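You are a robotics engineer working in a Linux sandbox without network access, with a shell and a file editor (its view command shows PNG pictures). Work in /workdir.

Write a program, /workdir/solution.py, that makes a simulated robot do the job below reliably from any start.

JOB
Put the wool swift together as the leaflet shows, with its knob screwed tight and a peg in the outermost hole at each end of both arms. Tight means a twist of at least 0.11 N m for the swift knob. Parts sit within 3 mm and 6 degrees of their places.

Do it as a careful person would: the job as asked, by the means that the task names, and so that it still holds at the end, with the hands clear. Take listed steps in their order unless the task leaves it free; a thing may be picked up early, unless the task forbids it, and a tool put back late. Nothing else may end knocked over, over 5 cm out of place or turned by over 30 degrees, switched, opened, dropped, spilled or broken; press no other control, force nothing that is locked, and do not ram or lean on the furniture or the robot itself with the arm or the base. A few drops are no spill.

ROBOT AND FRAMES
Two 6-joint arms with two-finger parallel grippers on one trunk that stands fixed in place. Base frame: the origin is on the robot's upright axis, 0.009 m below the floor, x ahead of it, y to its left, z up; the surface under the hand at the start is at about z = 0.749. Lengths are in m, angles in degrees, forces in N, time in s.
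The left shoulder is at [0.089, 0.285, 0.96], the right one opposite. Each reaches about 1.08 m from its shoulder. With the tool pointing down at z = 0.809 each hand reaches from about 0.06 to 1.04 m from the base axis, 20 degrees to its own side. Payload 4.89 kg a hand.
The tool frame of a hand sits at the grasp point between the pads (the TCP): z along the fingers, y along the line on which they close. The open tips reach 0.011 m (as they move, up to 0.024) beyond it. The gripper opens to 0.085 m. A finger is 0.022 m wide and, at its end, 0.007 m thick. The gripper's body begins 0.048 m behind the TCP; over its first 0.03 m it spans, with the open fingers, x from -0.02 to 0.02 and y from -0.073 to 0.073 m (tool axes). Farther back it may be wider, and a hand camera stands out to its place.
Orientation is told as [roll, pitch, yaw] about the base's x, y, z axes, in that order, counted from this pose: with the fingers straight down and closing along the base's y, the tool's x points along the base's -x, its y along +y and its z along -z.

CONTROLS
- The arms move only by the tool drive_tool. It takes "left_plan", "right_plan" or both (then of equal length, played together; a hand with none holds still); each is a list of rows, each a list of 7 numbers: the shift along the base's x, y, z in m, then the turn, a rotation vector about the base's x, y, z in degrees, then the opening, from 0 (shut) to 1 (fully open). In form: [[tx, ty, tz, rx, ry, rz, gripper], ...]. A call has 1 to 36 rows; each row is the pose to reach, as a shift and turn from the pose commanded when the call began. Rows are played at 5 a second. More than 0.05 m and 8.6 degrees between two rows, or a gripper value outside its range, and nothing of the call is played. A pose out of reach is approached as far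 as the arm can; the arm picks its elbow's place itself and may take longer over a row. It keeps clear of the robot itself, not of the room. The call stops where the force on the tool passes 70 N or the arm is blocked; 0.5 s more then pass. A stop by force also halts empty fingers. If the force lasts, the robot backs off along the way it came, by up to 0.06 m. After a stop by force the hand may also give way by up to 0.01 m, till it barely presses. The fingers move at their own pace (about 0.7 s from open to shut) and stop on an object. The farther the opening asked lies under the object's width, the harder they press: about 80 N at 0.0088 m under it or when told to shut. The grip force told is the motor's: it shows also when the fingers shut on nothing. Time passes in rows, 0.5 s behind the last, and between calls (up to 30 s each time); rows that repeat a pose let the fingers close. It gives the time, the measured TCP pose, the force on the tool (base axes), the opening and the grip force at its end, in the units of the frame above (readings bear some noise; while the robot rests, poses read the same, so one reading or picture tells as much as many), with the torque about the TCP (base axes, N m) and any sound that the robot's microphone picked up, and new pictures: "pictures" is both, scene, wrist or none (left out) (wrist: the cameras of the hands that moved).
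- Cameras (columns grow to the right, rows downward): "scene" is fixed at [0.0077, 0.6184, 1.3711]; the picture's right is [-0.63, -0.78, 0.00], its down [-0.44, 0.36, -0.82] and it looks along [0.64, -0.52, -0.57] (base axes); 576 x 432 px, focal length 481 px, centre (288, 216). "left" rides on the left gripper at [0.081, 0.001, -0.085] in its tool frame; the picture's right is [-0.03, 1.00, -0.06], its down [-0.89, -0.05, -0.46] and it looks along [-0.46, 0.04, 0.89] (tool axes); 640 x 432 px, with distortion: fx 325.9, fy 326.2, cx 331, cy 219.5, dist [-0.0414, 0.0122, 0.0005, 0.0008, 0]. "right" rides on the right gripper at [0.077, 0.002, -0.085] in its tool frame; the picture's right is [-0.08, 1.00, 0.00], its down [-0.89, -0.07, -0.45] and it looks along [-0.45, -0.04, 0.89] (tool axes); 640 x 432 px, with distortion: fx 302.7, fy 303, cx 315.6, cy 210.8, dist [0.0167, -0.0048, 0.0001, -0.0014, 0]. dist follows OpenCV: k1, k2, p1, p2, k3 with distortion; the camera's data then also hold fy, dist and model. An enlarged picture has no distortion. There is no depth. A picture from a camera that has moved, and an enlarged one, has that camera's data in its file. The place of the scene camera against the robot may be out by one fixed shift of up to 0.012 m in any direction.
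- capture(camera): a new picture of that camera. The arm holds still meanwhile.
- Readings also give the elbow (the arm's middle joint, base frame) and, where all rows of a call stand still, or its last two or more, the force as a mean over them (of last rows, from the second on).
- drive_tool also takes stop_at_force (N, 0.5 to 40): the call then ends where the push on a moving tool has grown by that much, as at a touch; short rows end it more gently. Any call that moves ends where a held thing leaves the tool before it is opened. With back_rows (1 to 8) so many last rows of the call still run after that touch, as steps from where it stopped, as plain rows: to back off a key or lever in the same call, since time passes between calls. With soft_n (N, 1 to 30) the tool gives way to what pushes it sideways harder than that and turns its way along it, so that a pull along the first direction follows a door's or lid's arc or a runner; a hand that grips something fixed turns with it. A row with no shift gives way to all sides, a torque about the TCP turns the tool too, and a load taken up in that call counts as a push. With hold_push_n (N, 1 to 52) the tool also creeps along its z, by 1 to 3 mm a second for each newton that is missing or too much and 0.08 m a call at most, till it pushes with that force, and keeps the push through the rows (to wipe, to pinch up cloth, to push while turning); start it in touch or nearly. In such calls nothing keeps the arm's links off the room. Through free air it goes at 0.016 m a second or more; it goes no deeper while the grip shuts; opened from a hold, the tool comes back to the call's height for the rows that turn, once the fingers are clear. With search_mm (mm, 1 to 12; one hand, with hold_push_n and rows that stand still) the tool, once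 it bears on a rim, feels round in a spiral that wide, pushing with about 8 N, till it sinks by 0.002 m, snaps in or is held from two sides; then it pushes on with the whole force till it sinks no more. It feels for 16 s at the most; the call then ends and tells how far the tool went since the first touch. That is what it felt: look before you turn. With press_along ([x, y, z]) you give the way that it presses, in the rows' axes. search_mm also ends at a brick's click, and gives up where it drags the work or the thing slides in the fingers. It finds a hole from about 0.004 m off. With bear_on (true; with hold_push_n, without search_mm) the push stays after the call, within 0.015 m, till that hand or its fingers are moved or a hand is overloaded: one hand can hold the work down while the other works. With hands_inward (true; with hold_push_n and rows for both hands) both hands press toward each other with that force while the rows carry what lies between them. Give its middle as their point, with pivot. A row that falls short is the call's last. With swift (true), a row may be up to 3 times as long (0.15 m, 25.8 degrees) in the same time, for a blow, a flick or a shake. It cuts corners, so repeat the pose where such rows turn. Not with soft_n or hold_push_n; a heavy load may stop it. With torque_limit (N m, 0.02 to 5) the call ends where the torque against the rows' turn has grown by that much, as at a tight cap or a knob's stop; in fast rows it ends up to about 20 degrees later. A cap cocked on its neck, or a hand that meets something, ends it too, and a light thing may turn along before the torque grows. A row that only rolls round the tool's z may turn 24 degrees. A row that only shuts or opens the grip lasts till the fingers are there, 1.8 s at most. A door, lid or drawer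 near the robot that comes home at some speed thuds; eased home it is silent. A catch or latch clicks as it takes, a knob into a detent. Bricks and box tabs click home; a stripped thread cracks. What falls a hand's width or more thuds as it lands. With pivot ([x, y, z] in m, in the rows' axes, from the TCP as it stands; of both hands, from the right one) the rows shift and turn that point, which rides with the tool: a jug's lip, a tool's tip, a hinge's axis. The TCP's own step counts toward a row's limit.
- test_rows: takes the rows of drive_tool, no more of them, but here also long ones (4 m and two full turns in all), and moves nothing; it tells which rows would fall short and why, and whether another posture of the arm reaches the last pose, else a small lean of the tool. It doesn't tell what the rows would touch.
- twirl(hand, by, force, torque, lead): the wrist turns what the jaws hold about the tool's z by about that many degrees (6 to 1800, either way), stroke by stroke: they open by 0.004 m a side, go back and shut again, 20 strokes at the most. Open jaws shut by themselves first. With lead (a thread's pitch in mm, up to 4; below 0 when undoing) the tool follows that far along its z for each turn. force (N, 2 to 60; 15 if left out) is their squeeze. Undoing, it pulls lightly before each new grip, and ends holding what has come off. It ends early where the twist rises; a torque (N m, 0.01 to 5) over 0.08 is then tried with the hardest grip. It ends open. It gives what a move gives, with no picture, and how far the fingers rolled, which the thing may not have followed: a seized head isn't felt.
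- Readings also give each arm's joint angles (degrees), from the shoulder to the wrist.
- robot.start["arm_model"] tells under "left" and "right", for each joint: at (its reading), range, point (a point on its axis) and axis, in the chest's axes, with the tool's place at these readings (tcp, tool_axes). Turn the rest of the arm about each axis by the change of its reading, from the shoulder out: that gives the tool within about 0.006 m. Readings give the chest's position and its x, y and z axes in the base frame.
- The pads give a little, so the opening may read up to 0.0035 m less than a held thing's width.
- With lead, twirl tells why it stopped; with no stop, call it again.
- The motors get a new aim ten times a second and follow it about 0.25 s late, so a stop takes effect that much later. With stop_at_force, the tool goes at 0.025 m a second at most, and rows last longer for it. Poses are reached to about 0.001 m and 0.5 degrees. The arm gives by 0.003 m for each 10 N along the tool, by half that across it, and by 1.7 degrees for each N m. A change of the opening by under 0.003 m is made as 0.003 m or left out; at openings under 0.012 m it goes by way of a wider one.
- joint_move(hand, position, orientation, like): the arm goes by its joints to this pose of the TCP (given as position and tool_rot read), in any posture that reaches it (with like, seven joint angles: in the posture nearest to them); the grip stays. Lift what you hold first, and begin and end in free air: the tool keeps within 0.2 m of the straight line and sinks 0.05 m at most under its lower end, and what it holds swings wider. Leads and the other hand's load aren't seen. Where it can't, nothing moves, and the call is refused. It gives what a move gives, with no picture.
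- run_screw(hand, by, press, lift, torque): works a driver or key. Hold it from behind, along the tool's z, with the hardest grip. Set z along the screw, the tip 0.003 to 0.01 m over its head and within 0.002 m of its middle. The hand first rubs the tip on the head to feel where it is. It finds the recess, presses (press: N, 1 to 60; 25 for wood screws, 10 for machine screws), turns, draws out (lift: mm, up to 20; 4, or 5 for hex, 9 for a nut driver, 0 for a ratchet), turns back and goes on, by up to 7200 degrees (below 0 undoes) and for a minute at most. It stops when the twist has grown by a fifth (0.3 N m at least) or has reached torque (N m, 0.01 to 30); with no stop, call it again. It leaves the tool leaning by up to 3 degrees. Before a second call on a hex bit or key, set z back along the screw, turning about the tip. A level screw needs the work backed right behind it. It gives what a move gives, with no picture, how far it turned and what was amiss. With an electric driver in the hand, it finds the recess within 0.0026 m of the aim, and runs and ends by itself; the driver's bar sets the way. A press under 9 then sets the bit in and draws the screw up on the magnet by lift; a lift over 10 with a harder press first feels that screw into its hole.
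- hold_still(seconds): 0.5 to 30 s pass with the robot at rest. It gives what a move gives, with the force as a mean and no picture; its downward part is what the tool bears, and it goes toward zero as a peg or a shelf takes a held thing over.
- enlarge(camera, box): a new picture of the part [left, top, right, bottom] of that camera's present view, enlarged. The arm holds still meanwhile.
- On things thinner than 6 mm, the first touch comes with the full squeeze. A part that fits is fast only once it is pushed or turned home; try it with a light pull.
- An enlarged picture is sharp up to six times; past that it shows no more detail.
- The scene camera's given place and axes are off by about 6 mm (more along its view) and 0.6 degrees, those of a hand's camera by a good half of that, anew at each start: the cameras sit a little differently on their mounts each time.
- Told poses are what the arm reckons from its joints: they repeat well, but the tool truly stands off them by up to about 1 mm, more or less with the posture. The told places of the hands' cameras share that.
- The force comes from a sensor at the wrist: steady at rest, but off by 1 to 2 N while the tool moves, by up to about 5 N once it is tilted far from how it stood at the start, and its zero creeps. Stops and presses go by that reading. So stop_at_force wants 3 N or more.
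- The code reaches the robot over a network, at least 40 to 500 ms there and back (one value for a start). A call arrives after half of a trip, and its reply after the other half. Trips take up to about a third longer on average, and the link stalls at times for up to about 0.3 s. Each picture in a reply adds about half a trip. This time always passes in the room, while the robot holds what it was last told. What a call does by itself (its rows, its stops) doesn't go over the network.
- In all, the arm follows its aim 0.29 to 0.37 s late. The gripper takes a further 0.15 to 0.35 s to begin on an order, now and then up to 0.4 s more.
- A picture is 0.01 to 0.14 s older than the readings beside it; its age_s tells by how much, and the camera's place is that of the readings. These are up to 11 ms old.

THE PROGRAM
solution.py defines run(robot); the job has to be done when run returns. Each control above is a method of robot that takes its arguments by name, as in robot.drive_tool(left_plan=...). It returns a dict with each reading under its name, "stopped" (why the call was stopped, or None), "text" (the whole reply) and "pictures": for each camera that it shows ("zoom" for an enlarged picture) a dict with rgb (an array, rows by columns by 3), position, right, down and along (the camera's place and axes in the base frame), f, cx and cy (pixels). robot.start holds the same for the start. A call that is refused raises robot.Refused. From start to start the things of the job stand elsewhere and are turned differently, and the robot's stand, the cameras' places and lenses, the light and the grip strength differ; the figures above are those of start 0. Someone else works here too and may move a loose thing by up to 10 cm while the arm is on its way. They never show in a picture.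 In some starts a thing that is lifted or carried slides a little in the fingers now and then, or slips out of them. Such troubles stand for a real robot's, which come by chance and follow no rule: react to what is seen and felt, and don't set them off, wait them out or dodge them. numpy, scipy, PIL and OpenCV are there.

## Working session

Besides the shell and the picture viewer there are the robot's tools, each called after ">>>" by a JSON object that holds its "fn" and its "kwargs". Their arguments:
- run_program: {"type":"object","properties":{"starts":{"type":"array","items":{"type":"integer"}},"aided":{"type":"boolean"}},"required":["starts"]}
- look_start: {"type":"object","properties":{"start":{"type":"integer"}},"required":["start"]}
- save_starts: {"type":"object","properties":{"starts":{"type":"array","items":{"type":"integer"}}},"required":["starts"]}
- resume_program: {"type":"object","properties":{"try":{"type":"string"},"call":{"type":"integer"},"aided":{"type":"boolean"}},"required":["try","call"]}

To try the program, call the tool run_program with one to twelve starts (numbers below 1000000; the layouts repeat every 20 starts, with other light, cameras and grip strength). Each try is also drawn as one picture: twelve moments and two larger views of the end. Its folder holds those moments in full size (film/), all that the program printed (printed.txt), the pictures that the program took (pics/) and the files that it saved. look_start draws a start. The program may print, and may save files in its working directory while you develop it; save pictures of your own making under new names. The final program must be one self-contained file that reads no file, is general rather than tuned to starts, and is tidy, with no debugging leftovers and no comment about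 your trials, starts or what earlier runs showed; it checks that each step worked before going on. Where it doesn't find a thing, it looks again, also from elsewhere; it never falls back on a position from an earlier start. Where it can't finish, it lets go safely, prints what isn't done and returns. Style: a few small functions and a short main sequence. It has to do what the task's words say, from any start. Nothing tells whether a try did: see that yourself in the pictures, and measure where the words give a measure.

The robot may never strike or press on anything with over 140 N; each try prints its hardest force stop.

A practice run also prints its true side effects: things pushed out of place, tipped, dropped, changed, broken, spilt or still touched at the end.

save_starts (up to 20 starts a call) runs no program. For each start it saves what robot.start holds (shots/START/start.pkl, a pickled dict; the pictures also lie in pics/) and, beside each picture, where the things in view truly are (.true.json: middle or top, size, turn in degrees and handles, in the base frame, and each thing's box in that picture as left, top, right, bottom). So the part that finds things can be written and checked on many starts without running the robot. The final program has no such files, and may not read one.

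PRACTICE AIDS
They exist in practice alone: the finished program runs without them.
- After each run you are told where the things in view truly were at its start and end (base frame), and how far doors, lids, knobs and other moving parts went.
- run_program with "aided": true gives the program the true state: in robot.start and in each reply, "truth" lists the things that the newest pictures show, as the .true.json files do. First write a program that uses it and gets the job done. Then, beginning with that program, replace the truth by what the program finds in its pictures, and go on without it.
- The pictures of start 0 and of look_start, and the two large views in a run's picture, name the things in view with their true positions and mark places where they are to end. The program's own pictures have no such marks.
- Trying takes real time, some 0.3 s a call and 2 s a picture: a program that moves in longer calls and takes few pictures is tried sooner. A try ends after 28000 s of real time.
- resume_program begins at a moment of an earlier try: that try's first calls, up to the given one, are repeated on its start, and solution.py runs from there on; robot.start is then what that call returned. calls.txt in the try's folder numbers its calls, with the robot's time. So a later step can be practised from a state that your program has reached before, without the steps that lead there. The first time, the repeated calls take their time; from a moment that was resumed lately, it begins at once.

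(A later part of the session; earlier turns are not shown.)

```bash
cd /workdir && cat src/g_handling.py src/g_zfallen.py
```

```text
# ---------------------------------------------------------------- handling parts

# Shifts (mm) along and across the fingers and turns (degrees) to try where a part catches.
WIGGLES = [(0, 0, 0), (0.5, 0, 0.7), (-0.5, 0, -0.7), (0, 0.5, 1.4), (0, -0.5, -1.4),
           (1.1, 0, 0), (-1.1, 0, 0), (0, 1.1, 0), (0, -1.1, 0)]


def travel(bench, hand, pose, ray=UP):
    """Move to where a ray from a pose is high enough to pass over the kit, and if need be over the leaflet."""
    for other in bench.hands:
        if other is not hand:
            other.park()
    hang = np.linalg.norm(hand.tool.pos - hand.held.base) + 0.01 if hand.held else FINGER_TIP
    for top in (max(thing.pos[2] for thing in bench.loose + bench.swift), bench.level + 0.25):
        goal = replace(pose, pos=pose.pos + ray * (top + hang + 0.02 - pose.pos[2]))
        if on_map(bench.room, np.zeros((1, 3)), hand.sweep(goal)[:, ::3].reshape(-1, 3), 0).min() > 0.02:
            break
    hand.rise(goal.pos[2])
    hand.go(goal)


def descend(hand, pose):
    if hand.feel_to(pose, step=0.005):
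        raise Trouble(f"the {hand.side} hand met something on its way down")


def ease_out(hand):
    """Draw a peg out of an arm, slowly so as not to tip that."""
    hand.go(hand.tool.raised(0.02), 0.001)


def free_turn(bench, angle):
    """As much of a turn as the swift's arms can make without meeting anything."""
    tall = np.concatenate([bench.clutter, *(peg.bulk() for peg in bench.lying("peg"))])
    tall = tall[tall[:, 2] < bench.level + 0.05]

    def free(turn):
        return all(np.all(arm.turned(turn).distance(tall) > 0.012) for arm in bench.arms)
    return [0, *takewhile(free, np.linspace(0.1, 1, 10) * angle)][-1]


def turn_arms(bench, aside=0):
    """Nudge the arms, with the open fingers astride of one, to so many degrees off their pose in the leaflet."""
    angle = len(bench.arms) == 2 and free_turn(bench, wrap(bench.swift[0].yaw + 45 + aside - bench.arms[1].yaw, 90))
    if abs(angle) > 4.5:
        hand, arm, _ = plan_grip(bench, bench.arms[1])
        tool, play = grip_pose(arm.beside(arm.kind, 42)), 7.2 * np.sign(angle) / arm.scale
        hand.opening = arm.size[1] + 0.024
        travel(bench, hand, tool)
        descend(hand, tool)
        for turn, step in ((play, 1), (0.1 * angle, 0.3), (0.8 * angle, 1.1), (0.1 * angle, 0.3), (-play, 1.5)):
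            hand.swing(turn, bench.spindle.pos, step)
        bench.swing_arms(angle)


def uncover(bench, reason):
    """Give a part up for now. Where that keeps happening it may lie under the swift's arms, so they are turned."""
    turn_arms(bench, next(bench.arm_turns))
    raise Trouble(reason)


def side_view(bench, hand, thing, yaw, side):
    near, far = (viewpoint(thing.pos, spin(yaw * UP), distance, 0.3 * side) for distance in (0, 1))
    travel(bench, hand, near, far.pos - near.pos)
    return hand.look(thing)


def side_views(bench, hand, thing, yaw):
    """Two close-ups of a thing, which together also tell its height."""
    return [side_view(bench, hand, thing, yaw, side) for side in (-1, 1)]


def clear_views(bench, hand, guesses, yaw, **spread):
    """Two close-ups, well apart, that show a thing past the held part, and the thing as each of them shows it."""
    views, seen = [], []
    for side in (-1.2, 1.2, 2.2, -2.2):
        view = side_view(bench, hand, guesses[0], yaw, side)
        thing, support = best_fit([view], guesses, **spread)
        if support > 0.6 and all(span(view.eye - other.eye) > 0.045 for other in views):
            views.append(view)
            seen.append(thing)
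        if len(views) == 2:
            return views, seen
    raise Trouble(f"the {thing.kind} was not seen where it should be")


def yaw_doubt(thing):
    """How far a thing may be turned from where it is expected, as far as that shows."""
    return 0, 0, 15 if thing.kind == "knob" else 1.5 * (thing.kind in BARS)


def lobe_turns(thing):
    """The thing and, if it is the knob, the same turned by half a lobe."""
    return [thing, thing.turned(22.5)] if thing.kind == "knob" else [thing]


def look_alikes(kind):
    return next(kinds for kinds in (FEET, ARMS, [kind]) if kind in kinds)


def resting(bench, part, place, tilt, yaw):
    """The part as it rests on the table with its middle over a place and its top tilted away from the yaw."""
    part = replace(part, rot=axes(0, -tilt, yaw))
    part = replace(part, pos=part.pos + place - part.middle)
    return part.raised(bench.level - part.bulk()[:, 2].min())


def crooked(views, peg):
    """A peg that has dropped back askew into its hole, and how well the views show that."""
    rots = [axes(0, -18, yaw) for yaw in range(0, 360, 30)]
    guesses = [replace(peg, pos=peg.pos + (rot[:, 2] - UP) * peg.size[2] + 6 * MM * UP, rot=rot) for rot in rots]
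    peg, support = best_fit(views, guesses, shift=(6, 6, 2), turn=(4, 4, 0))
    return peg.pitched(), support


def identify(bench, thing, seat=None):
    """Measure a thing that the map shows, and tell it from its twin. None if it is not there."""
    hand, way, _ = plan_grip(bench, thing, seat)
    views = side_views(bench, hand, thing, way.yaw)
    guesses = [replace(pose, kind=kind) for pose in lobe_turns(thing) for kind in look_alikes(thing.kind)]
    if thing.kind in ("washer", "knob"):
        guesses.append(resting(bench, thing, thing.pos, 180 * (thing.kind == "knob"), 0))
    part, support = best_fit(views, guesses, shift=(5 if thing.kind in STACK else 8, 4, 1), turn=yaw_doubt(thing))
    if thing.kind == "peg" and support < 0.5:
        part, support = crooked(views, thing)
    bench.forget(thing)
    if support < (0.35 if part.kind in BARS else 0.43) or part.tilt > 90:
        bench.mistaken += [thing] * (thing.kind in STACK)
        return None
    for twin in bench.lying(part.kind):
        twin.kind = thing.kind
    bench.loose.append(part)
    return part


def has_spindle(bench, foot):
    """Tell the spindle foot from a cross foot that lies upside down."""
    hand, way, _ = plan_grip(bench, foot)
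    tip = spindle_of(foot)
    return fit(tip, [side_view(bench, hand, tip, way.yaw, 1)], shift=(3, 3, 0))[1] > 0.5


def locate(bench, kind, seat=None):
    """The loose part of this kind that lies nearest to the swift."""
    def rank(thing):
        return thing.kind != kind, min((other.distance(thing.pos) for other in bench.swift), default=0)
    for thing in sorted(bench.lying(*look_alikes(kind)), key=rank):
        part = identify(bench, thing, seat)
        if part and part.kind == kind and (kind != "spindle foot" or has_spindle(bench, part)):
            return part
    return recover(bench, kind)


def reach_round(bench, hand, part):
    """Bring the open fingers round a part, making sure that it is still there. Returns it as last seen."""
    tool = grip_pose(part)
    hand.opening = part.size[1] + 2 * FINGER_GAP
    travel(bench, hand, tool)
    descend(hand, tool.raised(part.pos[2] + FINGER_TIP + 0.012 - tool.pos[2]))
    seen, support = fit(part, [hand.look(part)], shift=(2, 2, 0), turn=yaw_doubt(part))
    if support < 0.36 or span(seen.pos - part.pos) > 4 * MM:
        raise Trouble(f"the {part.kind} is no longer where it was")
    descend(hand, grip_pose(seen))
    return seen


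def fetch(bench, part, seat):
    """Take a loose part. Returns the hand that holds it, and the seat turned to suit that hand."""
    if part.kind == "washer" and span(part.pos - bench.spindle.pos) < 0.12 and drag_out(bench, part):
        raise Trouble("the washer had to be drawn away from the hub")
    hand, way, seat = plan_grip(bench, part, seat)
    if not clear_of_swift(bench, way, grip_pose(way)):
        uncover(bench, f"the {part.kind} lies too close to the swift")
    hand.shut_on(reach_round(bench, hand, way))
    bench.forget(part)
    if bench.is_low(part):
        bench.taken_from = hand.held
    else:
        ease_out(hand)
    return hand, seat


def check_hold(hand):
    """Measure how the part sits in the fingers. It counts as having slid only if that fits clearly better."""
    part, views = hand.held, [hand.look(hand.held)]
    firm, support = fit(part, views, (2, 0.5, 1), (0.5, 1.5 * (part.kind not in BARS), 0.3))
    sunk = [part.raised(-depth) for depth in (0, 0.01, 0.02) if depth < part.size[2]]
    slid, rival = best_fit(views, sunk, shift=(7, 0.5, 6), turn=(0.5, 7, 0.3))
    hand.held = (part, firm, slid)[np.argmax([0.3, support, rival - 0.12])]


def poise(hand, entry):
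    """Bring the held part, however it sits in the fingers, to a little above the pose in which it enters its place."""
    descend(hand, hand.bringing(entry.raised(0.03)))
    check_hold(hand)
    descend(hand, hand.bringing(entry.raised(0.012)))


def lower(hand, z):
    """Lower the held part till it rests, and tell whether its lower end got down to the height z."""
    gap, before = hand.held.base[2] - z, np.inf
    while 2.5 * MM < gap < before - 2 * MM:
        hand.feel_to(hand.tool.raised(-gap - 5 * MM))
        gap, before = hand.held.base[2] - z, gap
    return gap < 5 * MM


def put(bench, hand, seat, z):
    """Lower the held part on to its seat, over or into something that begins at the height z."""
    travel(bench, hand, hand.bringing(seat))
    for x, y, turn in WIGGLES:
        entry = seat.standing_at(z).changed(np.array([x, y, 0, 0, 0, turn, 0]))
        poise(hand, entry)
        hand.aim(lambda: entry.base, 0.55 * MM)
        if lower(hand, seat.base[2]):
            return
        hand.rise(hand.bringing(entry).pos[2] + 0.03)
    raise Trouble(f"the {seat.kind} did not go down to its place")


def set_down(bench, hand, place):
    """Put the held part on the table, or back on its rest."""
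    put(bench, hand, place, place.base[2] + (TENON * place.mm if place.kind == "peg" else 0.003))
    hand.release()
    bench.loose.append(place)


def clear_way(bench, seat, site):
    """Set aside the parts that lie where a bar of the swift has to go."""
    for thing in in_the_way(bench, seat):
        part = identify(bench, thing)
        if not part:
            raise Trouble(f"the {thing.kind} is no longer where it was")
        set_down(bench, *fetch(bench, part, free_place(bench, part, plan_grip(bench, part)[0], site)))


def let_go(bench):
    """Put back what a hand still holds, or failing that lay it down where it is, and open the fingers."""
    for hand in bench.hands:
        with suppress(Trouble, hand.robot.Refused):
            if hand.held:
                set_down(bench, hand, bench.taken_from)
        with suppress(Trouble, hand.robot.Refused):
            if hand.held:
                lower(hand, bench.level)
        hand.release()


def withdraw(bench):
    """Take both hands, wide open, back up to where they began."""
    for hand in bench.hands:
        hand.park()
    for hand in bench.hands:
        hand.opening = FULL_OPENING
        hand.go(hand.first_tool)



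# ---------------------------------------------------------------- fallen parts

def find_fallen(bench, hand, spot):
    """The round part that lies at a spot on the map, whichever way up. None if there is none."""
    views = side_views(bench, hand, spot, hand.easy_yaw(spot.pos))
    part = replace(spot, kind=spot.kind.split()[-1])
    guesses = [resting(bench, part, spot.pos, tilt, spot.yaw + yaw) for tilt in TILTS[part.kind]
               for yaw in range(0, 360, 30 if tilt % 180 and part.kind != "peg" else 180)]
    along = max(6, SIZES[part.kind][2] / 8)
    part, _ = best_fit(views, guesses, shift=(6, 6, along), turn=np.add((6, 6, 0), yaw_doubt(part)))
    part, support = fit(part, views, shift=(1, 1, 1), turn=np.add((2, 2, 0), yaw_doubt(part)))
    return part if support > 0.5 else None


def leaning_grips(bench, part, lean):
    """The poses in which the tool can hold a fallen part, leaning so far to its camera's side and the part's top."""
    holds = [(25 * (part.kind == "peg"), 0, 0)]
    if part.kind == "peg" and not lean:
        holds = product((25, 0, -20, 45), (0, -5, 5), (0, 180))
    for along, across, turn in holds:
        rot = axes(0, -lean, bearing(part.rot[:, 1]) - 90 + turn)
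        tool = Thing("tool", part.middle + part.rot @ (0, across, along) * part.mm + 0.016 * rot[:, 2], rot)
        yield tool.raised(max(0, bench.level + 2.5 * MM - gripper_bulk(tool, part)[:, 2].min()))


def take_fallen(bench, hand, part, lean):
    """Grip a fallen part across its axis. The finger tips may come down on what it lies on."""
    part = part.pitched()
    tools = [tool for tool in leaning_grips(bench, part, lean) if clear_of_swift(bench, part, tool)]
    if not tools:
        uncover(bench, f"the fallen {part.kind} lies too close to the swift")
    tool = min(tools, key=partial(awkwardness(bench, part), hand, part))
    hand.opening = part.size[1] + 2 * FINGER_GAP
    travel(bench, hand, tool)
    descend(hand, tool.raised(0.012))
    if hand.feel_to(tool):
        hand.go(hand.tool.raised(0.004))
    hand.shut_on(part)
    bench.taken_from = hand.held = hand.held.pitched()


def tip_over(bench, hand, tilt, taker):
    """Lay the held part down with this tilt where the taker can get at it, and see how it has come to rest."""
    cost, place = awkwardness(bench, None), open_place(bench, hand, taker)

    def rating(pose):
        return cost(hand, pose, hand.bringing(pose)) + cost(taker, pose, next(leaning_grips(bench, pose, LEAN)))
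    goal = min((resting(bench, hand.held, place, tilt, yaw) for yaw in range(0, 360, 15)), key=rating)
    travel(bench, hand, hand.bringing(goal))
    hand.feel_to(hand.bringing(goal), step=0.005)
    hand.release()
    return find_fallen(bench, taker, Thing(f"fallen {goal.kind}", goal.middle, hand.tool.upright().rot, goal.scale))


def put_in_block(bench, hand):
    """Stand the held peg in a hole at one end of the block."""
    cost, block = awkwardness(bench, None), bench.lying("peg block")[0]

    def seats_in(end):
        return [peg_in(end).turned(angle) for angle in range(0, 360, 15)]

    def rating(seat):
        return cost(hand, seat, hand.bringing(seat))
    end = min((block.turned(angle).beside("block end", 75) for angle in (0, 180)),
              key=lambda end: min(map(rating, seats_in(end))))
    end = measure(side_views(bench, hand, end, hand.easy_yaw(end.pos)), end, shift=(6, 6, 1), turn=(0, 0, 2))
    set_down(bench, hand, min(seats_in(end), key=rating))
    return identify(bench, bench.loose[-1])


def stand_up(bench, hand, part):
    """Get a fallen part upright. The hand can lean only one way where it lies, so it is moved to an open place."""
    kind = part.kind
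    for lean in (0, LEAN, LEAN, LEAN):
        if part and part.tilt > 6:
            take_fallen(bench, hand, part, lean)
            if kind != "peg":
                part = tip_over(bench, hand, max(0, part.tilt - lean - (90 - LEAN)), hand)
            elif lean:
                part = put_in_block(bench, hand)
            else:
                part, hand = tip_over(bench, hand, 90, bench.peg_hand), bench.peg_hand
    if not part or part.tilt > 6:
        raise Trouble(f"the fallen {kind} could not be stood up")
    bench.forget(part)
    bench.loose.append(part.upright())
    return bench.loose[-1]


def drag_out(bench, washer):
    """Slide a washer away from the hub under the shut finger tips, and tell whether they could get at it."""
    tips, cost = replace(washer, scale=0), awkwardness(bench, washer)
    out = (washer.pos - bench.spindle.pos) * (1, 1, 0)
    goal = replace(tips, pos=tips.pos + out * (0.15 / span(out) - 1))
    tools = [Thing("tool", tips.pos, axes(0, -lean, yaw)).drawn_back(FINGER_TIP)
             for lean in (0, LEAN) for yaw in range(0, 360, 15)]
    plans = [(hand, tool) for tool in tools if clear_of_swift(bench, tips, tool) for hand in bench.hands]
    if plans:
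        hand, tool = min(plans, key=lambda plan: sum(cost(plan[0], place, plan[1].moved_with(tips, place))
                                                     for place in (tips, goal)))
        hand.opening = 0
        travel(bench, hand, tool)
        descend(hand, tool.raised(0.014))
        hand.feel_to(tool.raised(-0.005))
        hand.go(hand.tool.moved_with(tips, goal), 0.005, hold_push_n=5, press_along=[0, 0, -1])
    return bool(plans)


def push_over(bench, spot):
    """Lay a bar that has landed on its edge on its proper face, by a rising push with the shut fingers."""
    hand, way, _ = plan_grip(bench, spot)
    _, width, height = way.size
    rots = [axes(roll, 0, way.yaw) for roll in (-90, 90)]
    guesses = [replace(way, pos=way.base + (width * UP + height * rot[:, 2]) / 2, rot=rot) for rot in rots]
    bar = measure(side_views(bench, hand, way, way.yaw), *guesses, shift=(6, 1, 6), turn=(3, 1.5, 0))
    edge = bar.pos + way.rot @ (0.045, 0, width / 2 + FINGER_TIP - 0.007)
    start, end = (Thing("tool", edge + gap * (bar.rot[:, 2] - 0.35 * UP), way.rot) for gap in (0.02, -0.02))
    hand.opening = 0
    travel(bench, hand, start)
    descend(hand, start)
    hand.feel_to(end, force=10)
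    bench.mistaken.clear()


def hand_over(bench, giver, taker, kind):
    """Pass a bar between level hands, high over the table. The taker sees its other face, as this kind of bar."""
    middle = np.array([0.52, -0.03, bench.level + 0.3])
    giver.rise(middle[2])
    giver.go(giver.bringing(replace(giver.held, pos=middle, rot=axes(90, 0, -45 - 90 * giver.sign))))
    check_hold(giver)
    bar = replace(giver.held, kind=kind, pos=giver.held.base, rot=giver.held.rot @ axes(0, 180, 0))
    taker.opening = bar.size[1] + 2 * FINGER_GAP
    taker.go(grip_pose(bar).drawn_back(0.08))
    descend(taker, grip_pose(bar).drawn_back(0.03))
    bar = measure([taker.look(bar)], bar, shift=(3, 3, 1), turn=(1, 1, 1))
    descend(taker, grip_pose(bar))
    taker.shut_on(bar)
    giver.release()
    giver.go(giver.tool.drawn_back(0.08))


def turn_over(bench, bar, kind):
    """Make a bar that has landed upside down this kind of bar again."""
    giver = plan_grip(bench, bar)[0]
    taker = next(hand for hand in bench.hands if hand is not giver)
    place = free_place(bench, bar, taker, (bench.swift + bench.lying("spindle foot"))[0])
    place = min(ways_round(bench, replace(place, kind=kind)), key=partial(awkwardness(bench, bar), taker))
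    fetch(bench, bar, None)
    hand_over(bench, giver, taker, kind)
    bench.taken_from = place
    set_down(bench, taker, place)


def recover(bench, kind):
    """Look for a part that has fallen over, first where an upright one seemed to be, and set it right."""
    spots = [thing for thing in bench.mistaken if thing.kind in look_alikes(kind)]
    if spots and kind in BARS:
        push_over(bench, replace(spots[0], kind=kind))
        raise Trouble(f"the {kind} had to be laid flat")
    if kind in ("cross foot", *ARMS):
        turn_over(bench, bench.lying(*look_alikes(kind))[-1], kind)
        raise Trouble(f"the {kind} had to be turned over")
    for _ in range((len(spots) + 3) * (kind in TILTS)):
        spot = replace(spots.pop(), kind=f"fallen {kind}") if spots else bench.find(f"fallen {kind}")
        hand = plan_grip(bench, spot, bench.lying("peg block")[0] if kind == "peg" else None)[0]
        if part := find_fallen(bench, hand, spot):
            return stand_up(bench, hand, part)
        bench.mistaken.append(spot)
    uncover(bench, f"no {kind} was seen")
```

```bash
cd /workdir && cat src/h_job.py src/f_bench.py
```

```text
# ---------------------------------------------------------------- the job

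# Where to aim a peg (mm): out along the arm, as it catches more easily on the hole's inner side, and across it.
PEG_AIMS = [(0.15, 0), (0.3, 0), (0.2, 0.4), (0.2, -0.4), (0, 0), (0.2, 0.8), (0.2, -0.8)]


def seesaw(bench, thing, way):
    """The poses of a thing on an arm's end as a peg's weight tips that end down (1) or up (-1)."""
    hub = bench.arms[0]
    axis = way * heading(bearing(thing.pos - hub.pos) + 90)
    return [thing.moved_with(hub, replace(hub, rot=spin(angle * axis) @ hub.rot)) for angle in (0, 1.6, 3.2)]


def inspect(bench, seat, hand):
    """The part that sits on this seat, as measured in close-ups from one side or, failing that, another."""
    poses, sway = (seesaw(bench, seat, 1), 8) if seat.kind == "peg" else (lobe_turns(seat), 3)
    for yaw in (seat.yaw, hand.easy_yaw(seat.pos) + 60):
        part, support = best_fit(side_views(bench, hand, seat, yaw), poses, shift=(sway, sway, 2), turn=yaw_doubt(seat))
        if support > 0.35 and any(abs(part.pos[2] - pose.pos[2]) < 3 * MM for pose in poses):
            return part
    raise Trouble(f"the {seat.kind} does not sit in its place")


def set_up_foot(bench):
    """Stand the spindle foot where there is room for the whole swift."""
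    locate(bench, "lower arm")
    foot = locate(bench, "spindle foot")
    site = choose_site(bench, foot)
    clear_way(bench, site, site)
    if not np.allclose(site.placed(np.eye(3)), foot.placed(np.eye(3))):
        hand, site = fetch(bench, foot, site)
        put(bench, hand, site, bench.level + 0.003)
        hand.release()
        foot = inspect(bench, site, hand)
    bench.forget(foot)
    bench.swift.append(foot)


def next_seat(bench):
    seat = seats(bench.swift[0])[len(bench.swift)]
    if seat.kind == "knob":
        return seat.standing_at(bench.spindle.pos[2] - 4 * MM)
    return replace(seat, rot=bench.swift[-1].turned(90).rot) if seat.kind == "upper arm" else seat


def wound_back(hand, knob):
    """The knob, turned so that the hand on it has a whole stroke ahead."""
    return knob.turned(hand.easy_yaw(knob.pos) + 162 - knob.yaw)


def stroke(hand):
    """Turn the held knob as far as the wrist goes, and tell whether it is tight. The push keeps the feet still."""
    resisted = any(hand.swing(-157.5, hand.held.pos, 4.5, hold_push_n=20, torque_limit=0.08) for _ in range(2))
    for _ in range(24 * resisted):
        if hand.torque[2] < TIGHT:
            hand.swing(-1, hand.held.pos, 0.3, hold_push_n=20)
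    tight = hand.torque[2] >= TIGHT
    hand.drive(np.zeros((5, 6)), hold_push_n=2)
    return tight


def thread_on(bench, hand, seat):
    """Lower the held part over the spindle to its seat. Returns that seat as measured anew."""
    views, _ = clear_views(bench, hand, [bench.spindle], seat.yaw, shift=(3, 3, 0))
    tip = measure(views, bench.spindle, shift=(3, 3, 0.7))
    seat = seat.moved_with(bench.spindle, tip)
    bench.shift_swift(bench.spindle, tip)
    put(bench, hand, seat, tip.pos[2])
    if seat.kind == "knob":
        stroke(hand)
    return seat


def add_part(bench):
    """Add the next part to the stack. One that slips on the way may yet have fallen into its place."""
    seat = next_seat(bench)
    part = locate(bench, seat.kind, seat)
    clear_way(bench, seat, bench.swift[0])
    hand, seat = fetch(bench, part, seat)
    try:
        seat = thread_on(bench, hand, wound_back(hand, seat) if seat.kind == "knob" else seat)
    except Slip as slip:
        print(f"Trouble: {slip}.")
    hand.release()
    bench.swift.append(inspect(bench, seat, hand))


def tighten(bench):
    """Screw the knob down stroke by stroke."""
    hand, knob, _ = plan_grip(bench, bench.swift[-1])
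    knob = wound_back(hand, reach_round(bench, hand, knob))
    for _ in range(12):
        hand.go(grip_pose(knob))
        hand.shut_on(knob)
        tight = stroke(hand)
        knob = replace(knob, pos=hand.held.pos * (1, 1, 0) + (knob.pos[2] - PITCH * 315 / 360) * UP)
        hand.release()
        if tight:
            break
    else:
        raise Trouble("the knob did not come tight")
    seat = seats(bench.swift[0])[-1]
    knob = inspect(bench, seat, hand)
    bench.shift_swift(seat, replace(seat, pos=np.append(knob.pos[:2], seat.pos[2])))
    bench.swift[-1], bench.tight = knob, True


def find_hole(bench, hand, level_hole, yaw):
    """An arm's hole as it is now. Its height comes from two clear looks along the arm, between which it may swing."""
    guesses = seesaw(bench, level_hole, -1)
    views, (first, hole) = clear_views(bench, hand, guesses, yaw, shift=(4, 15, 1), turn=(0, 0, 5))
    ways = np.column_stack([views[0].eye - first.pos, views[1].eye - hole.pos, hole.rot[:, 1]])
    pos = hole.pos + ways[:, 1] * np.linalg.solve(ways, first.pos - hole.pos)[1]
    slope = np.degrees((pos - level_hole.pos)[2] / span(pos - bench.spindle.pos))
    return replace(hole, pos=pos, rot=axes(0, -slope, hole.yaw))


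def sight(hand, hole):
    """Measure the held peg's tip and the hole under it in one picture."""
    views = [hand.look(hole.raised(0.02))]
    hand.held = measure(views, hand.held, shift=(0.5, 0.5, 0))
    return measure(views, hole, shift=(1.5, 2, 1), turn=(0, 0, 0.5))


def enters(hand, hole, depth):
    """Sink the held peg's tip and tell whether it is in the hole. On the rim it tips the arm with hardly any force."""
    hand.feel_to(hand.tool.raised(hole.pos[2] - depth - hand.held.base[2]), step=0.001)
    seen, support = best_fit([hand.look(hole.raised(0.02))], (hole, hole.raised(-depth)), shift=(0.3, 0.3, 3))
    return support > 0.2 and abs(seen.pos[2] - hole.pos[2]) < 0.42 * depth


def holes(bench):
    """An inner hole of the upper arm, and the four outermost holes, again the upper arm's first."""
    lower_arm, upper_arm = bench.arms
    return [upper_arm.turned(180).beside("inner hole", INNER_CIRCLE), *arm_ends(upper_arm), *arm_ends(lower_arm)]


def set_peg(bench, number):
    """Stand a peg in one of the holes. It is let go only where the arm bears it, as a rocking arm throws pegs out."""
    peg = locate(bench, "peg", peg_in(holes(bench)[number]).turned(90))
    turn_arms(bench)
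    hand, seat = fetch(bench, peg, peg_in(holes(bench)[number]).turned(90))
    bench.swift.append(seat)
    for outward, across in PEG_AIMS:
        level_hole = holes(bench)[number]
        hole = find_hole(bench, hand, level_hole, seat.yaw)
        bench.swing_arms(wrap(bearing(hole.pos - bench.spindle.pos) - level_hole.yaw))
        top = min(hole.pos[2], level_hole.pos[2] + 2 * MM) + seat.size[2] - SAG
        bench.swift[-1] = seat = replace(seat, pos=np.append(hole.pos[:2], top))
        travel(bench, hand, hand.bringing(seat))
        poise(hand, seat.standing_at(hole.pos[2]))
        hole = sight(hand, hole)
        hand.aim(lambda: sight(hand, hole).placed(np.array([outward, across, 0]) * MM), 0.3 * MM)
        if all(enters(hand, hole, depth * MM) for depth in (3.5, 6, 9.5)):
            hand.feel_to(hand.tool.raised(top - hand.held.pos[2]), step=0.001)
            hand.release()
            return
        ease_out(hand)
    raise Trouble("a peg did not go into its hole")


def check_peg(bench, peg):
    """Count a peg as loose again if it stands askew or its hole is seen to be empty."""
    hand, way, _ = plan_grip(bench, peg)
    try:
        inspect(bench, peg, hand)
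    except Trouble:
        if not identify(bench, peg):
            find_hole(bench, hand, min(holes(bench), key=lambda hole: hole.distance(peg.pos)), way.yaw)
        bench.swift.remove(peg)


def empty_ends(bench):
    """The numbers of the outermost holes that have no peg, after another look at those that had one."""
    for peg in bench.swift[len(STACK):]:
        check_peg(bench, peg)
    return [number for number, hole in enumerate(holes(bench))
            if number and all(hole.distance(peg.pos) > 0 for peg in bench.swift[len(STACK):])]


def set_pegs(bench):
    """A lone peg at its end would tip the upper arm, so one of the lower arm's pegs first serves as a counterweight."""
    while ends := empty_ends(bench):
        if len(bench.swift) == len(STACK):
            set_peg(bench, 0)
        for end in ends[:-2]:
            set_peg(bench, end)
        inner_hole = holes(bench)[0]
        bench.swift = [part for part in bench.swift if inner_hole.distance(part.pos) > 0]
        bench.loose.append(peg_in(inner_hole).turned(90))
        for end in ends[-2:]:
            set_peg(bench, end)


def assemble(bench):
    """Do whatever is left of the job."""
    if not bench.swift:
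        set_up_foot(bench)
    while len(bench.swift) < len(STACK):
        add_part(bench)
        turn_arms(bench)
    if not bench.tight:
        tighten(bench)
    set_pegs(bench)
    turn_arms(bench)


def run(robot):
    bench = Bench(robot)
    for aside in (0, 0.04, -0.04, 0.02, -0.02, 0.06) * 2:
        try:
            survey(bench, aside)
            assemble(bench)
            break
        except (Trouble, robot.Refused) as trouble:
            print(f"Trouble: {trouble}.")
            let_go(bench)
    else:
        steps = [f"fit the {kind}" for kind in STACK[len(bench.swift):]] + ["tighten the knob"] * (not bench.tight)
        print("Not done:", *steps, "set all four pegs", sep="\n- ")
    with suppress(Trouble, robot.Refused):
        withdraw(bench)

# ---------------------------------------------------------------- what lies where

class Bench:
    """The hands, the table, the things on it, and the parts that are already in the swift."""

    def __init__(self, robot):
        self.hands = [Hand(robot, "left"), Hand(robot, "right")]
        self.swift, self.loose, self.mistaken, self.tight = [], [], [], False
        self.level = self.scale = self.map = self.clutter = self.room = self.taken_from = None
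        self.arm_turns = cycle((0, 40, 20, -20, -40))

    @property
    def spindle(self):
        return spindle_of(self.swift[0])

    @property
    def arms(self):
        return [part for part in self.swift if part.kind in ARMS]

    @property
    def peg_hand(self):
        return max(self.hands, key=lambda hand: hand.spare_reach(self.lying("peg block")[0].pos))

    def lying(self, *kinds):
        return [thing for thing in self.loose if thing.kind in kinds]

    def is_low(self, thing):
        """Whether a thing is down on the table or its holder, and not up on the swift's arms."""
        return thing.base[2] < self.level + 0.035

    def forget(self, thing):
        self.loose = [other for other in self.loose if other is not thing]

    def shift_swift(self, before, after, first=0):
        self.swift[first:] = [part.moved_with(before, after) for part in self.swift[first:]]

    def swing_arms(self, angle):
        self.shift_swift(self.arms[0], self.arms[0].turned(angle), STACK.index("lower arm"))

    def find(self, kind):
        """The best match on the map, in reach, that is neither a known thing nor an earlier mistake."""
        places = self.map.busy
        usable = np.max([hand.spare_reach(places + self.level * UP) for hand in self.hands], 0) > -0.05
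        if self.swift:
            usable &= on_map(self.room, places, np.zeros((1, 3)), 0)[:, 0] > 0.015
        if not usable.any():
            raise Trouble(f"no {kind} was seen")
        known = [thing for thing in self.swift + self.loose if thing.kind == "washer" or "washer" not in kind]
        known += [thing for thing in self.mistaken if thing.kind == kind]
        scales = [self.scale] if self.scale else np.arange(0.88, 1.14, 0.015)
        thing = self.map.find(kind, places[usable], scales, known)
        return thing.beside(kind, z=WASHER_POST * (kind == "washer"))


def overviews(hands, aside):
    """Pictures of the whole table."""
    views = []
    for hand in hands:
        hand.park()
    for hand in hands:
        for x, y, pitch in ((0.46, 0.45, 6), (0.46, 0.15, 6), (0.62, 0.15, 0),
                            (0.76, 0.15, -14), (0.76, 0.45, -14), (0.62, 0.45, 0)):
            hand.go(Thing("tool", np.array([x, y * hand.sign + aside, 1.14]), axes(0, pitch, 0)))
            views.append(hand.overview())
        hand.park()
    return views


def take_bearings(bench, views):
    """Calibrate both cameras, which also gives the table's height and the kit's scale."""
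    bench.level = parts_level(views) - 0.01
    bench.map = TableMap(views, bench.level)
    bench.loose = []
    for kind in ARMS:
        bench.loose.append(bench.find(kind))
    ends, seen = [end for arm in bench.loose for end in arm_ends(arm)], []
    for hand in bench.hands:
        seen.append(calibrate(hand, min(ends, key=lambda end: abs(hand.spare_reach(end.pos) - 0.3))))
        hand.park()
    bench.level, bench.scale = np.mean([(end.base[2], end.scale) for end in seen], 0)


def find_parts(bench):
    """Find the parts that are not yet in the swift, and what they stand on. The plainest come first."""
    order = (*ARMS, *FEET, "peg block", "washer", "spacer", "knob")
    blocks, bench.loose = bench.lying("peg block"), bench.lying("washer rest")
    for kind in sorted((*STACK[len(bench.swift):], "peg block"), key=order.index):
        thing = bench.find(kind)
        unmoved = [block for block in blocks if kind == block.kind and span(block.pos - thing.pos) < 0.035]
        bench.loose += unmoved or [thing]
        if len(bench.lying("washer")) == 2 and not bench.lying("washer rest"):
            one, other = (washer.pos for washer in bench.lying("washer"))
            rest = Thing("washer rest", (one + other) / 2, spin(bearing(one - other) * UP), bench.scale)
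            bench.loose.append(rest.standing_at(bench.level))
    block = bench.lying("peg block")[0]
    bench.loose += [block.beside("peg", x, SIZES["peg"][2]).turned(30) for x in (-75, -25, 25, 75)]


def follow_arms(bench, views):
    """Find how far the arms on the swift have turned."""
    for arm in bench.arms[:1]:
        found = TableMap(views, arm.base[2]).find(arm.kind, arm.pos * [(1, 1, 0)], [bench.scale])
        bench.swing_arms(wrap(found.yaw - arm.yaw, 180 / len(bench.arms)))


def survey(bench, aside):
    """Map the table anew. The pictures are taken so far aside from their usual places."""
    views = overviews(bench.hands, aside)
    if not bench.scale:
        take_bearings(bench, views)
    bench.map = TableMap(views, bench.level, bench.map.inland > 0.01)
    if len(bench.swift) == 1:
        bench.swift.clear()
    follow_arms(bench, views)
    find_parts(bench)
    bench.mistaken.clear()
    if not bench.swift:
        bench.clutter = bench.map.clutter(bench.loose)
        distances = cKDTree(bench.clutter).query(GRID + bench.level * UP, distance_upper_bound=0.3)[0]
        bench.room = np.minimum(distances, 0.3)


def spindle_of(foot):
    return foot.beside("spindle", z=SIZES["spindle"][2])


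def peg_in(hole):
    return hole.beside("peg", z=SIZES["peg"][2])


def arm_ends(arm):
    return [arm.turned(angle).beside("arm end", PEG_CIRCLE) for angle in (0, 180)]


# ---------------------------------------------------------------- planning

def ways_round(bench, thing):
    """The turns of a thing that make no difference to it and suit the fingers."""
    step = {"spacer": 15, "washer": 15, "knob": 45, "peg": 60 if bench.is_low(thing) else 180}.get(thing.kind, 180)
    return [replace(thing, rot=thing.rot @ spin(angle * UP)) for angle in range(0, 360, step)]


def strain(hand, tool):
    """How awkward a pose is for the arm and its wrist. Leaning towards the shoulder brings the forearm low."""
    spare = hand.spare_reach(tool.pos + 0.03 * UP, tool.rot[:, 2])
    wrist = abs(wrap(tool.yaw - hand.easy_yaw(tool.pos)))
    inward = -tool.rot[:, 2] @ heading(hand.easy_yaw(tool.pos))
    return max(0, 2 - 200 * spare) ** 2 + max(0, wrist - 155) - spare + wrist / 300 + 5 * max(0, inward)


def awkwardness(bench, part):
    """A function that rates a hand's hold on the part, in some pose, by the room round it and the strain."""
    others = [thing.bulk() for thing in bench.swift + bench.loose if thing is not part]
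    others += [bench.spindle.bulk()] if bench.swift else []
    obstacles = cKDTree(np.concatenate([bench.clutter, *others]))

    def cost(hand, pose, tool=None):
        tool = tool or grip_pose(pose)
        gaps = obstacles.query(gripper_bulk(tool, pose), distance_upper_bound=0.02)[0]
        return np.sum(np.clip(1 - gaps / 0.02, 0, 1) ** 3) + strain(hand, tool)
    return cost


def clear_of_swift(bench, part, tool):
    """Whether the tool can take a part and lift it without touching the swift's arms, if they are above it."""
    body = cKDTree(gripper_bulk(tool, part)[:-12])
    return all(min(thing.distance(part.bulk()).min(), body.query(thing.bulk())[0].min()) > 0.004
               for thing in bench.swift if thing.kind in (*ARMS, "peg") and thing.base[2] > part.base[2] + 0.02)


def plan_grip(bench, part, seat=None):
    """The hand, and the ways round, in which a part is best taken and put on its seat."""
    cost = awkwardness(bench, part)
    plans = [(hand, *(min(ways_round(bench, pose), key=partial(cost, hand)) for pose in (part, seat or part)))
             for hand in bench.hands]
    return min(plans, key=lambda plan: sum(cost(plan[0], way) for way in plan[1:]))


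def seats(foot):
    """The place of each part of the stack, given the spindle foot."""
    tops = np.cumsum([SIZES[kind][2] * (kind not in (*FEET, "upper arm")) for kind in STACK])
    turns = {"cross foot": 90, "lower arm": 45, "upper arm": 135}
    return [foot.beside(kind, z=top).turned(turns.get(kind, 0)) for kind, top in zip(STACK, tops)]


def margins(bar):
    """The things that must not lie under or beside this bar of the swift, with the extra room that they need."""
    if bar.kind in ARMS:
        wanted = {"upper arm": 0.005, "washer": 0.035, "knob": 0.035, "peg": 0.018}
    else:
        wanted = dict.fromkeys((*STACK[2:], "washer rest", "peg block"), 0) | {"cross foot": 0.008, "knob": 0.01}
    return {kind: margin for kind, margin in wanted.items() if kind != bar.kind and bar.kind in BARS}


def lack(room):
    """A cost that rises steeply as the room to spare runs out. Moving a part costs about 1."""
    return np.exp(2 - room / 0.006)


def crowding(room, places, bar):
    """For each place, the lack of room round the bar if it lay there."""
    axis = np.linspace(-0.5, 0.5, 25)[:, None] * (bar.size[0] - bar.size[1] / 2, 0, 0)
    return lack(on_map(room, places, axis, bar.yaw).min(1) - bar.size[1] / 2)


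def best_pose(bench, part, hands, cost):
    """The pose of a part on the table that costs least, of those in reach of the hands."""
    places = np.vstack([part.pos, GRID[::4, ::4][bench.map.inland[::4, ::4] > 0.03] + part.pos[2] * UP])
    spare = np.min([hand.spare_reach(places + 0.15 * UP) for hand in hands], 0)
    places, spare, turns = places[spare > 0], spare[spare > 0], np.arange(-90, 90, 5)
    way = span(places - part.pos) + abs(turns[:, None]) / 500
    costs = [cost(places, part.turned(turn)) for turn in turns] + lack(spare - 0.03) + way + (way > 0)
    turn, place = np.unravel_index(np.argmin(costs), costs.shape)
    if costs.min() > 300:
        raise Trouble(f"there is no room for the {part.kind}")
    return replace(part.turned(turns[turn]), pos=places[place])


def choose_site(bench, foot):
    """A pose for the spindle foot with room for the swift, its holes in reach and few parts in the way."""
    rooms = {thing: thing.distance(GRID) for thing in bench.loose}
    hand = bench.peg_hand

    def costs(places, pose):
        yield crowding(np.min([rooms[peg] for peg in bench.lying("peg")], 0) - 0.09, places, pose.beside("knob"))
        for bar in seats(pose):
            for thing in bench.lying(*margins(bar)):
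                cost = crowding(rooms[thing] - margins(bar)[thing.kind], places, bar)
                yield np.minimum(cost, 1) if thing.kind in (*BARS, "spacer", "knob") else cost
            if bar.kind in FEET:
                yield crowding(np.minimum(bench.room, bench.map.inland + 0.015), places, bar)
            if bar.kind in ARMS:
                yield crowding(bench.room - 0.01, places, bar)
                yield from (lack(hand.spare_reach(places + end.raised(0.11).pos - pose.pos)) for end in arm_ends(bar))
    return best_pose(bench, foot, bench.hands, lambda places, pose: sum(costs(places, pose)))


def in_the_way(bench, seat):
    return [thing for thing in bench.lying(*margins(seat)) if thing.kind in STACK
            and crowding(thing.distance(GRID) - margins(seat)[thing.kind], seat.pos[None], seat)[0] > 1.5]


def free_place(bench, part, hand, site):
    """The nearest pose for a part that is clear of all things and of the swift that is to stand on the site."""
    rooms = [thing.distance(GRID) - 0.01 for thing in bench.loose + bench.swift if thing is not part]
    rooms += [thing.distance(GRID) - 0.06 for thing in bench.lying("peg")]
    rooms += [bar.distance(GRID) - margins(bar)[part.kind] for bar in seats(site) if part.kind in margins(bar)]
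    room = np.min([bench.room - 0.05, bench.map.inland + 0.005, *rooms], 0)
    return best_pose(bench, part, [hand], lambda places, pose: crowding(room, places, pose))


def open_place(bench, giver, taker):
    """The place in reach of one hand where another, or the same, has most room to lean."""
    places = GRID + bench.level * UP
    rooms = [thing.distance(places) - (thing.pos[2] - bench.level) for thing in bench.loose + bench.swift]
    rooms += [bench.room - 0.18, bench.map.inland - 0.04, giver.spare_reach(places), taker.spare_reach(places) - 0.15]
    return places.reshape(-1, 3)[np.argmax(np.min(rooms, 0))]
```

```bash
cd /workdir && cat src/a_head.py src/e_hand.py
```

```text
"""Put the wool swift together: feet, spacer, washer, arms, washer, knob and four pegs.

The hand cameras map the table. Each part is measured by fitting its outline to close-ups, where
it lies and again in the fingers, and is then lowered under a force guard. Units: m, degrees, N.
"""
from contextlib import suppress
from dataclasses import dataclass, replace
from functools import partial
from itertools import cycle, product, takewhile

import cv2
import numpy as np
from scipy import ndimage
from scipy.optimize import least_squares
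from scipy.spatial import cKDTree
from scipy.spatial.transform import Rotation

MM = 0.001
UP = np.array([0.0, 0.0, 1.0])
FULL_OPENING = 0.085
FINGER_TIP = 0.024      # how far the tips reach beyond the TCP
FINGER_GAP = 0.008      # left between a thing and each opened finger
PITCH = 1.25 * MM       # of the spindle's thread
SAG = 0.8 * MM          # of an arm's end under a peg
LEAN = 35               # how far a hand on the table can lean to its camera's side
TIGHT = 0.25            # N m, well over the twist asked for

# The kit's proportions in mm; the cameras measure its actual scale. Length, width and height:
SIZES = {
    "spindle foot": (260, 44, 20), "cross foot": (260, 44, 20), "spindle": (8, 8, 72),
    "lower arm": (420, 32, 16), "upper arm": (420, 32, 16), "arm end": (40, 32, 16), "inner hole": (40, 32, 16),
    "peg block": (200, 50, 23), "block end": (50, 50, 23), "washer rest": (110, 44, 8),
    "spacer": (40, 40, 34), "fallen spacer": (40, 34, 40), "washer": (32, 32, 5), "fallen washer": (32, 6, 25),
    "knob": (31, 31, 22), "fallen knob": (32, 24, 25), "peg": (16, 16, 95), "fallen peg": (110, 13, 15),
}
BORE, TENON, INNER_CIRCLE, PEG_CIRCLE, WASHER_POST = 4.45, 15, 130, 190, 16
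# Round things: their corners (radius, depth) from the top down, and the rims and walls that show.
PROFILES = {
    "spindle": ([(2.9, 0), (4, 1.2), (4, 10)], [0, 1], [1]),
    "spacer": ([(20, 0.9), (20, 33.5)], [0, 1], [0]),
    "washer": ([(16, 0.5), (16, 4.6)], [0, 1], []),
    "knob": ([(13.1, 0), (17, 3.2), (17, 16.2), (11, 18), (11, 22), (4, 22.01)], [0, 1, 2, 4, 5], []),
    "peg": ([(4, 0), (8.5, 5.1), (8.5, 11.4), (6.5, 16), (6.5, 85.5), (7.4, 88.8), (7.4, 95), (4, 95.01), (4, 109)],
            [0, 1, 6, 8], [1, 3, 5]),
}
# The angles from upright at which round parts may come to rest after a fall.
TILTS = {"washer": (0, 25, 50, 90), "spacer": (0, 90), "knob": (0, 90, 180), "peg": (75, 90, 105)}
FEET, ARMS = ("spindle foot", "cross foot"), ("lower arm", "upper arm")
BARS = FEET + ARMS
STACK = (*FEET, "spacer", "washer", *ARMS, "washer", "knob")


class Trouble(Exception):
    """A step did not work as it should."""


class Slip(Trouble):
    """A part has left the fingers."""


def wrap(angle, period=360):
    return (angle + period / 2) % period - period / 2


def spin(vector):
    return Rotation.from_rotvec(vector, degrees=True).as_matrix()


def axes(roll, pitch, yaw):
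    return Rotation.from_euler("xyz", [roll, pitch, yaw], degrees=True).as_matrix()


def heading(yaw):
    return spin(yaw * UP)[:, 0]


def bearing(vector):
    return np.degrees(np.arctan2(vector[1], vector[0]))


def span(vectors):
    """Level length."""
    return np.hypot(vectors[..., 0], vectors[..., 1])


def box_points(low, high, pitch=6 * MM):
    sides = [np.linspace(a, b, int(np.ceil((b - a) / pitch)) + 1) for a, b in zip(low, high)]
    return np.stack(np.meshgrid(*sides), -1).reshape(-1, 3)


# ---------------------------------------------------------------- hands

LENS = np.array([-0.08, 0.0, 0.085])    # roughly, in the tool's axes, whose z is taken to point up
WRIST = 0.242                           # behind the TCP


class Hand:
    """An arm with its gripper and camera, and the thing that it holds."""

    def __init__(self, robot, side):
        self.robot, self.side = robot, side
        self.shoulder = np.add(robot.start["arm_model"][side]["point"][0], robot.start["chest position"])
        self.sign = np.sign(self.shoulder[1])
        self.mount, self.opening, self.shut, self.held = np.zeros(6), FULL_OPENING, False, None
        self.read(robot.start)
        self.first_tool, self.first_view = self.tool, View(robot.start["pictures"][side], self.mount)

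    def read(self, reply):
        pos, rot, self.width, self.force, self.torque = (np.array(reply[f"{self.side}_{name}"]) for name in (
            "position", "tool_rot", "width", "ft_force", "wrist_torque"))
        tool = Thing("tool", pos, axes(*rot))
        self.held, self.tool = self.held and self.held.moved_with(self.tool, tool), tool

    def spare_reach(self, places, axis=UP):
        """How much farther out than these places the tool could go."""
        wrist = places + WRIST * axis - self.shoulder
        lean = np.arctan2(np.sum((axis * wrist)[..., :2], -1) / span(wrist), axis[..., 2])
        reach = np.sqrt(0.817 ** 2 - (wrist[..., 2] + 0.1 * np.sin(lean)) ** 2) + 0.1 * np.cos(lean)
        return np.hypot(reach, 0.133) - 0.006 - span(wrist)

    def easy_yaw(self, pos):
        """The tool's yaw at this place with the wrist in the middle of its range."""
        out = pos - self.shoulder
        return bearing(out) + self.sign * np.degrees(np.arcsin(0.133 / span(out)))

    def coordinates(self, tool):
        roll, pitch, yaw = Rotation.from_matrix(tool.rot).as_euler("xyz", degrees=True)
        middle = self.easy_yaw(tool.pos)
        return np.array([*tool.pos, roll, pitch, middle + np.clip(wrap(yaw - middle), -174, 174)])

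    def drive(self, rows, **options):
        """Play rows of shifts and turns, and tell whether they were stopped."""
        plan = [[*map(float, row), 0 if self.shut else float(self.opening / FULL_OPENING)] for row in rows]
        reply = self.robot.drive_tool(**{f"{self.side}_plan": plan}, **options)
        self.read(reply)
        if self.held and (self.width < 0.7 * self.held.size[1] or "left the tool" in str(reply["stopped"])):
            lost, self.held = self.held, None
            raise Slip(f"the {lost.kind} slipped out of the fingers")
        return bool(reply["stopped"])

    def way_to(self, tool, step):
        """The straight way to a pose, bent inwards where it would lead out of reach."""
        start, end = self.coordinates(self.tool), self.coordinates(tool)
        count = int(max(np.linalg.norm((end - start)[:3]) / step, np.linalg.norm((end - start)[3:]) / 7.5)) + 1
        way = np.linspace(start, end, count + 1)[[*range(count + 1), count]]
        out = (way[1:, :3] - self.shoulder) * (1, 1, 0)
        spare = self.spare_reach(way[1:, :3], Rotation.from_euler("xyz", way[1:, 3:], degrees=True).apply(UP))
        way[1:, :3] += out * (np.minimum(spare, 0) / span(out))[:, None]
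        return way

    def sweep(self, tool):
        """Points that the gripper and its load pass on the way to a pose."""
        points = box_points((-0.1, -0.05, 0), (0.01, 0.05, 0), 0.02)
        if self.held:
            points = np.vstack([points, self.tool.local(self.held.bulk())])
        return np.array([row[:3] + points @ axes(*row[3:]).T for row in self.way_to(tool, 0.02)])

    def go(self, tool, step=0.04, **options):
        way = self.way_to(tool, step)
        per_call = 36 if np.ptp(way[:, 5]) < 160 else 20
        for first in range(0, len(way) - 1, per_call):
            leg = way[first:first + per_call + 1]
            turns = Rotation.from_euler("xyz", leg[:, 3:], degrees=True)
            rows = np.hstack([leg[:, :3] - leg[0, :3], (turns * turns[0].inv()).as_rotvec(degrees=True)])
            if self.drive(rows[1:], **options):
                if "stop_at_force" not in options:
                    raise Trouble(f"the {self.side} hand was blocked")
                return True
            if np.linalg.norm(self.tool.pos - leg[-1, :3]) > 0.02:
                raise Trouble(f"the {self.side} hand did not get where it should")
        return False

    def feel_to(self, tool, force=5, step=0.003):
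        """Move slowly to a pose, and tell whether something was touched on the way."""
        return self.go(tool, step, stop_at_force=force)

    def swing(self, angle, about, step, **options):
        """Turn about an upright axis through a point."""
        angles = np.linspace(0, angle, int(abs(angle) / step) + 2)[1:]
        pivot = ((about - self.tool.pos) * (1, 1, 0)).tolist()
        return self.drive(np.outer(angles, np.eye(6)[5]), pivot=pivot, **options)

    def aim(self, target, tolerance):
        """Shift the held thing till its lower end is over the point that target() gives.

        The arm lands a little off each time and leaves out very small moves, so each correction goes
        by way of a step aside. Lastly it is told to be where it is, or it may yet jump on the way down.
        """
        for count in range(1, 30):
            miss = (target() - self.held.base) * (1, 1, 0)
            if span(miss) + 0.5 * MM / count < tolerance:
                self.drive([(*(miss / count - miss), 0, 0, 0)])
                return
            self.drive([(*(miss / count + (aside, 0, 0)), 0, 0, 0) for aside in (0.006, 0.006, 0, 0)])

    def shut_on(self, thing):
        """Grip a thing. The pads square it up between them, but leave its pitch as it is."""
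        self.shut = True
        self.drive(np.zeros((4, 6)))
        if abs(self.width - thing.size[1]) > 4.5 * MM:
            raise Trouble(f"the fingers did not close on the {thing.kind}")
        pitch = bearing(thing.rot[:, 2] @ self.tool.rot[:, (2, 0)])
        place = self.tool.placed(self.tool.local(thing.pos) * (1, 0, 1))
        self.held = replace(thing, pos=place, rot=self.tool.rot @ axes(0, pitch, 0))

    def release(self):
        self.shut, self.held = False, None
        self.drive(np.zeros((4, 6)))

    def bringing(self, goal):
        """The tool's pose that brings the held thing to the goal."""
        return self.tool.moved_with(self.held, goal)

    def rise(self, z):
        if self.tool.pos[2] < z - 0.003:
            self.go(self.tool.raised(z - self.tool.pos[2]), 0.025)

    def park(self):
        home = Thing("tool", np.array([0.42, 0.6 * self.sign, 1.08]), np.eye(3))
        if np.linalg.norm(home.pos - self.tool.pos) > 0.02:
            self.rise(1.03)
            self.go(home)

    def look(self, thing):
        """A close-up of a thing."""
        frames = {"spindle": (0, 15), "peg": (32, 41), "fallen peg": (8, 65), **dict.fromkeys(BARS, (8, 50))}
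        depth, radius = frames.get(thing.kind, (8, 35))
        point = self.first_tool.placed(self.tool.local(thing.placed(-depth * MM * UP)))
        middle = np.array(self.first_view.rgb.shape[1::-1]) / 2
        half = middle * np.clip(radius * self.first_view.pixels_per_mm(point) / middle[1], 1 / 6, 1)
        centre = np.clip(self.first_view.project(point), half, 2 * middle - half)
        box = [int(value) for value in (*(centre - half), *(centre + half))]
        return View(self.robot.enlarge(camera=self.side, box=box)["pictures"]["zoom"], self.mount)

    def overview(self):
        """The camera's whole picture, down to where the fingers begin."""
        view = View(self.robot.capture(camera=self.side)["pictures"][self.side], self.mount)
        tips = self.tool.placed(np.array([(-0.012, y, -0.015) for y in (-0.05, 0.05)]))
        view.rgb = view.rgb[:int(view.project(tips)[:, 1].min())]
        return view


def grip_pose(thing):
    """The tool as it holds a thing across its y axis."""
    tip_height = {"washer": -1, "spacer": 12, "knob": 4.5}.get(thing.kind, 3.5) * MM
    height = -12 * MM if thing.kind == "peg" else FINGER_TIP + tip_height - thing.size[2]
    return Thing("tool", thing.placed(np.array([43 * (thing.kind in BARS) * thing.mm, 0, height])), thing.rot)


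def gripper_bulk(tool, thing):
    """Points that fill the gripper as it is opened round a thing, the camera with its line of sight, and the wrist."""
    half = thing.size[1] / 2 + FINGER_GAP
    boxes = [((-0.011, -half - 0.008, -FINGER_TIP), (0.011, half + 0.008, 0.014)),
             ((-0.015, -half - 0.026, 0.02), (0.015, half + 0.026, 0.048)),
             ((-0.02, -0.07, 0.055), (0.02, 0.07, 0.08)), ((-0.11, -0.03, 0.068), (-0.06, 0.03, 0.09)),
             ((-0.038, -0.04, 0.1), (0.038, 0.04, 0.18)), ((-0.08, -0.11, 0.22), (0.08, 0.11, 0.26))]
    points = tool.placed(np.concatenate([box_points(low, high, 0.011) for low, high in boxes]))
    return np.concatenate([points, np.linspace(thing.pos, tool.placed(LENS), 12)])


def viewpoint(point, rot, distance, side):
    """A tool pose from which the camera sees a point past the fingers, from that far above it."""
    return Thing("tool", point + rot @ (np.array([-0.3, side, 1]) * distance - LENS), rot)


def calibrate(hand, end):
    """Find how the camera sits on the hand from looks at an arm's end, and return that end."""
    views, pixels, values = [], [], np.zeros(9)

    def misses(trial):
        hand.mount[:] = trial[:6]
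        hole = end.pos + trial[6:] * MM
        gaps = [(view.project(hole) - pixel) / view.pixels_per_mm(hole) for view, pixel in zip(views, pixels)]
        return np.concatenate([np.ravel(gaps) / 0.12, trial / (4, 4, 4, 0.4, 0.4, 0.4, 8, 8, 8)])
    for roll, yaw, distance, side in ((0, 0, 0.42, 0), (0, 0, 0.27, 0.6), (-25, 0, 0.29, 0), (0, 85, 0.24, 0),
                                      (0, 0, 0.23, 0), (0, -85, 0.24, 0), (25, 0, 0.29, 0), (0, 0, 0.27, -0.6)):
        guess = replace(end, pos=end.pos + values[6:] * MM)
        hand.go(viewpoint(guess.pos, axes(roll, 0, yaw), distance, side))
        views.append(hand.look(guess))
        pixels.append(views[-1].project(measure(views[-1:], guess, shift=(6, 6, 0), turn=(0, 0, 1), scale=2).pos))
        values = least_squares(misses, values).x
    if abs(misses(values)[:-9]).max() > 10:
        hand.mount[:] = 0
        raise Trouble("the looks at an arm's end did not agree")
    return measure(views, guess, shift=(1, 1, 1), turn=(0, 0, 1), scale=2)
```

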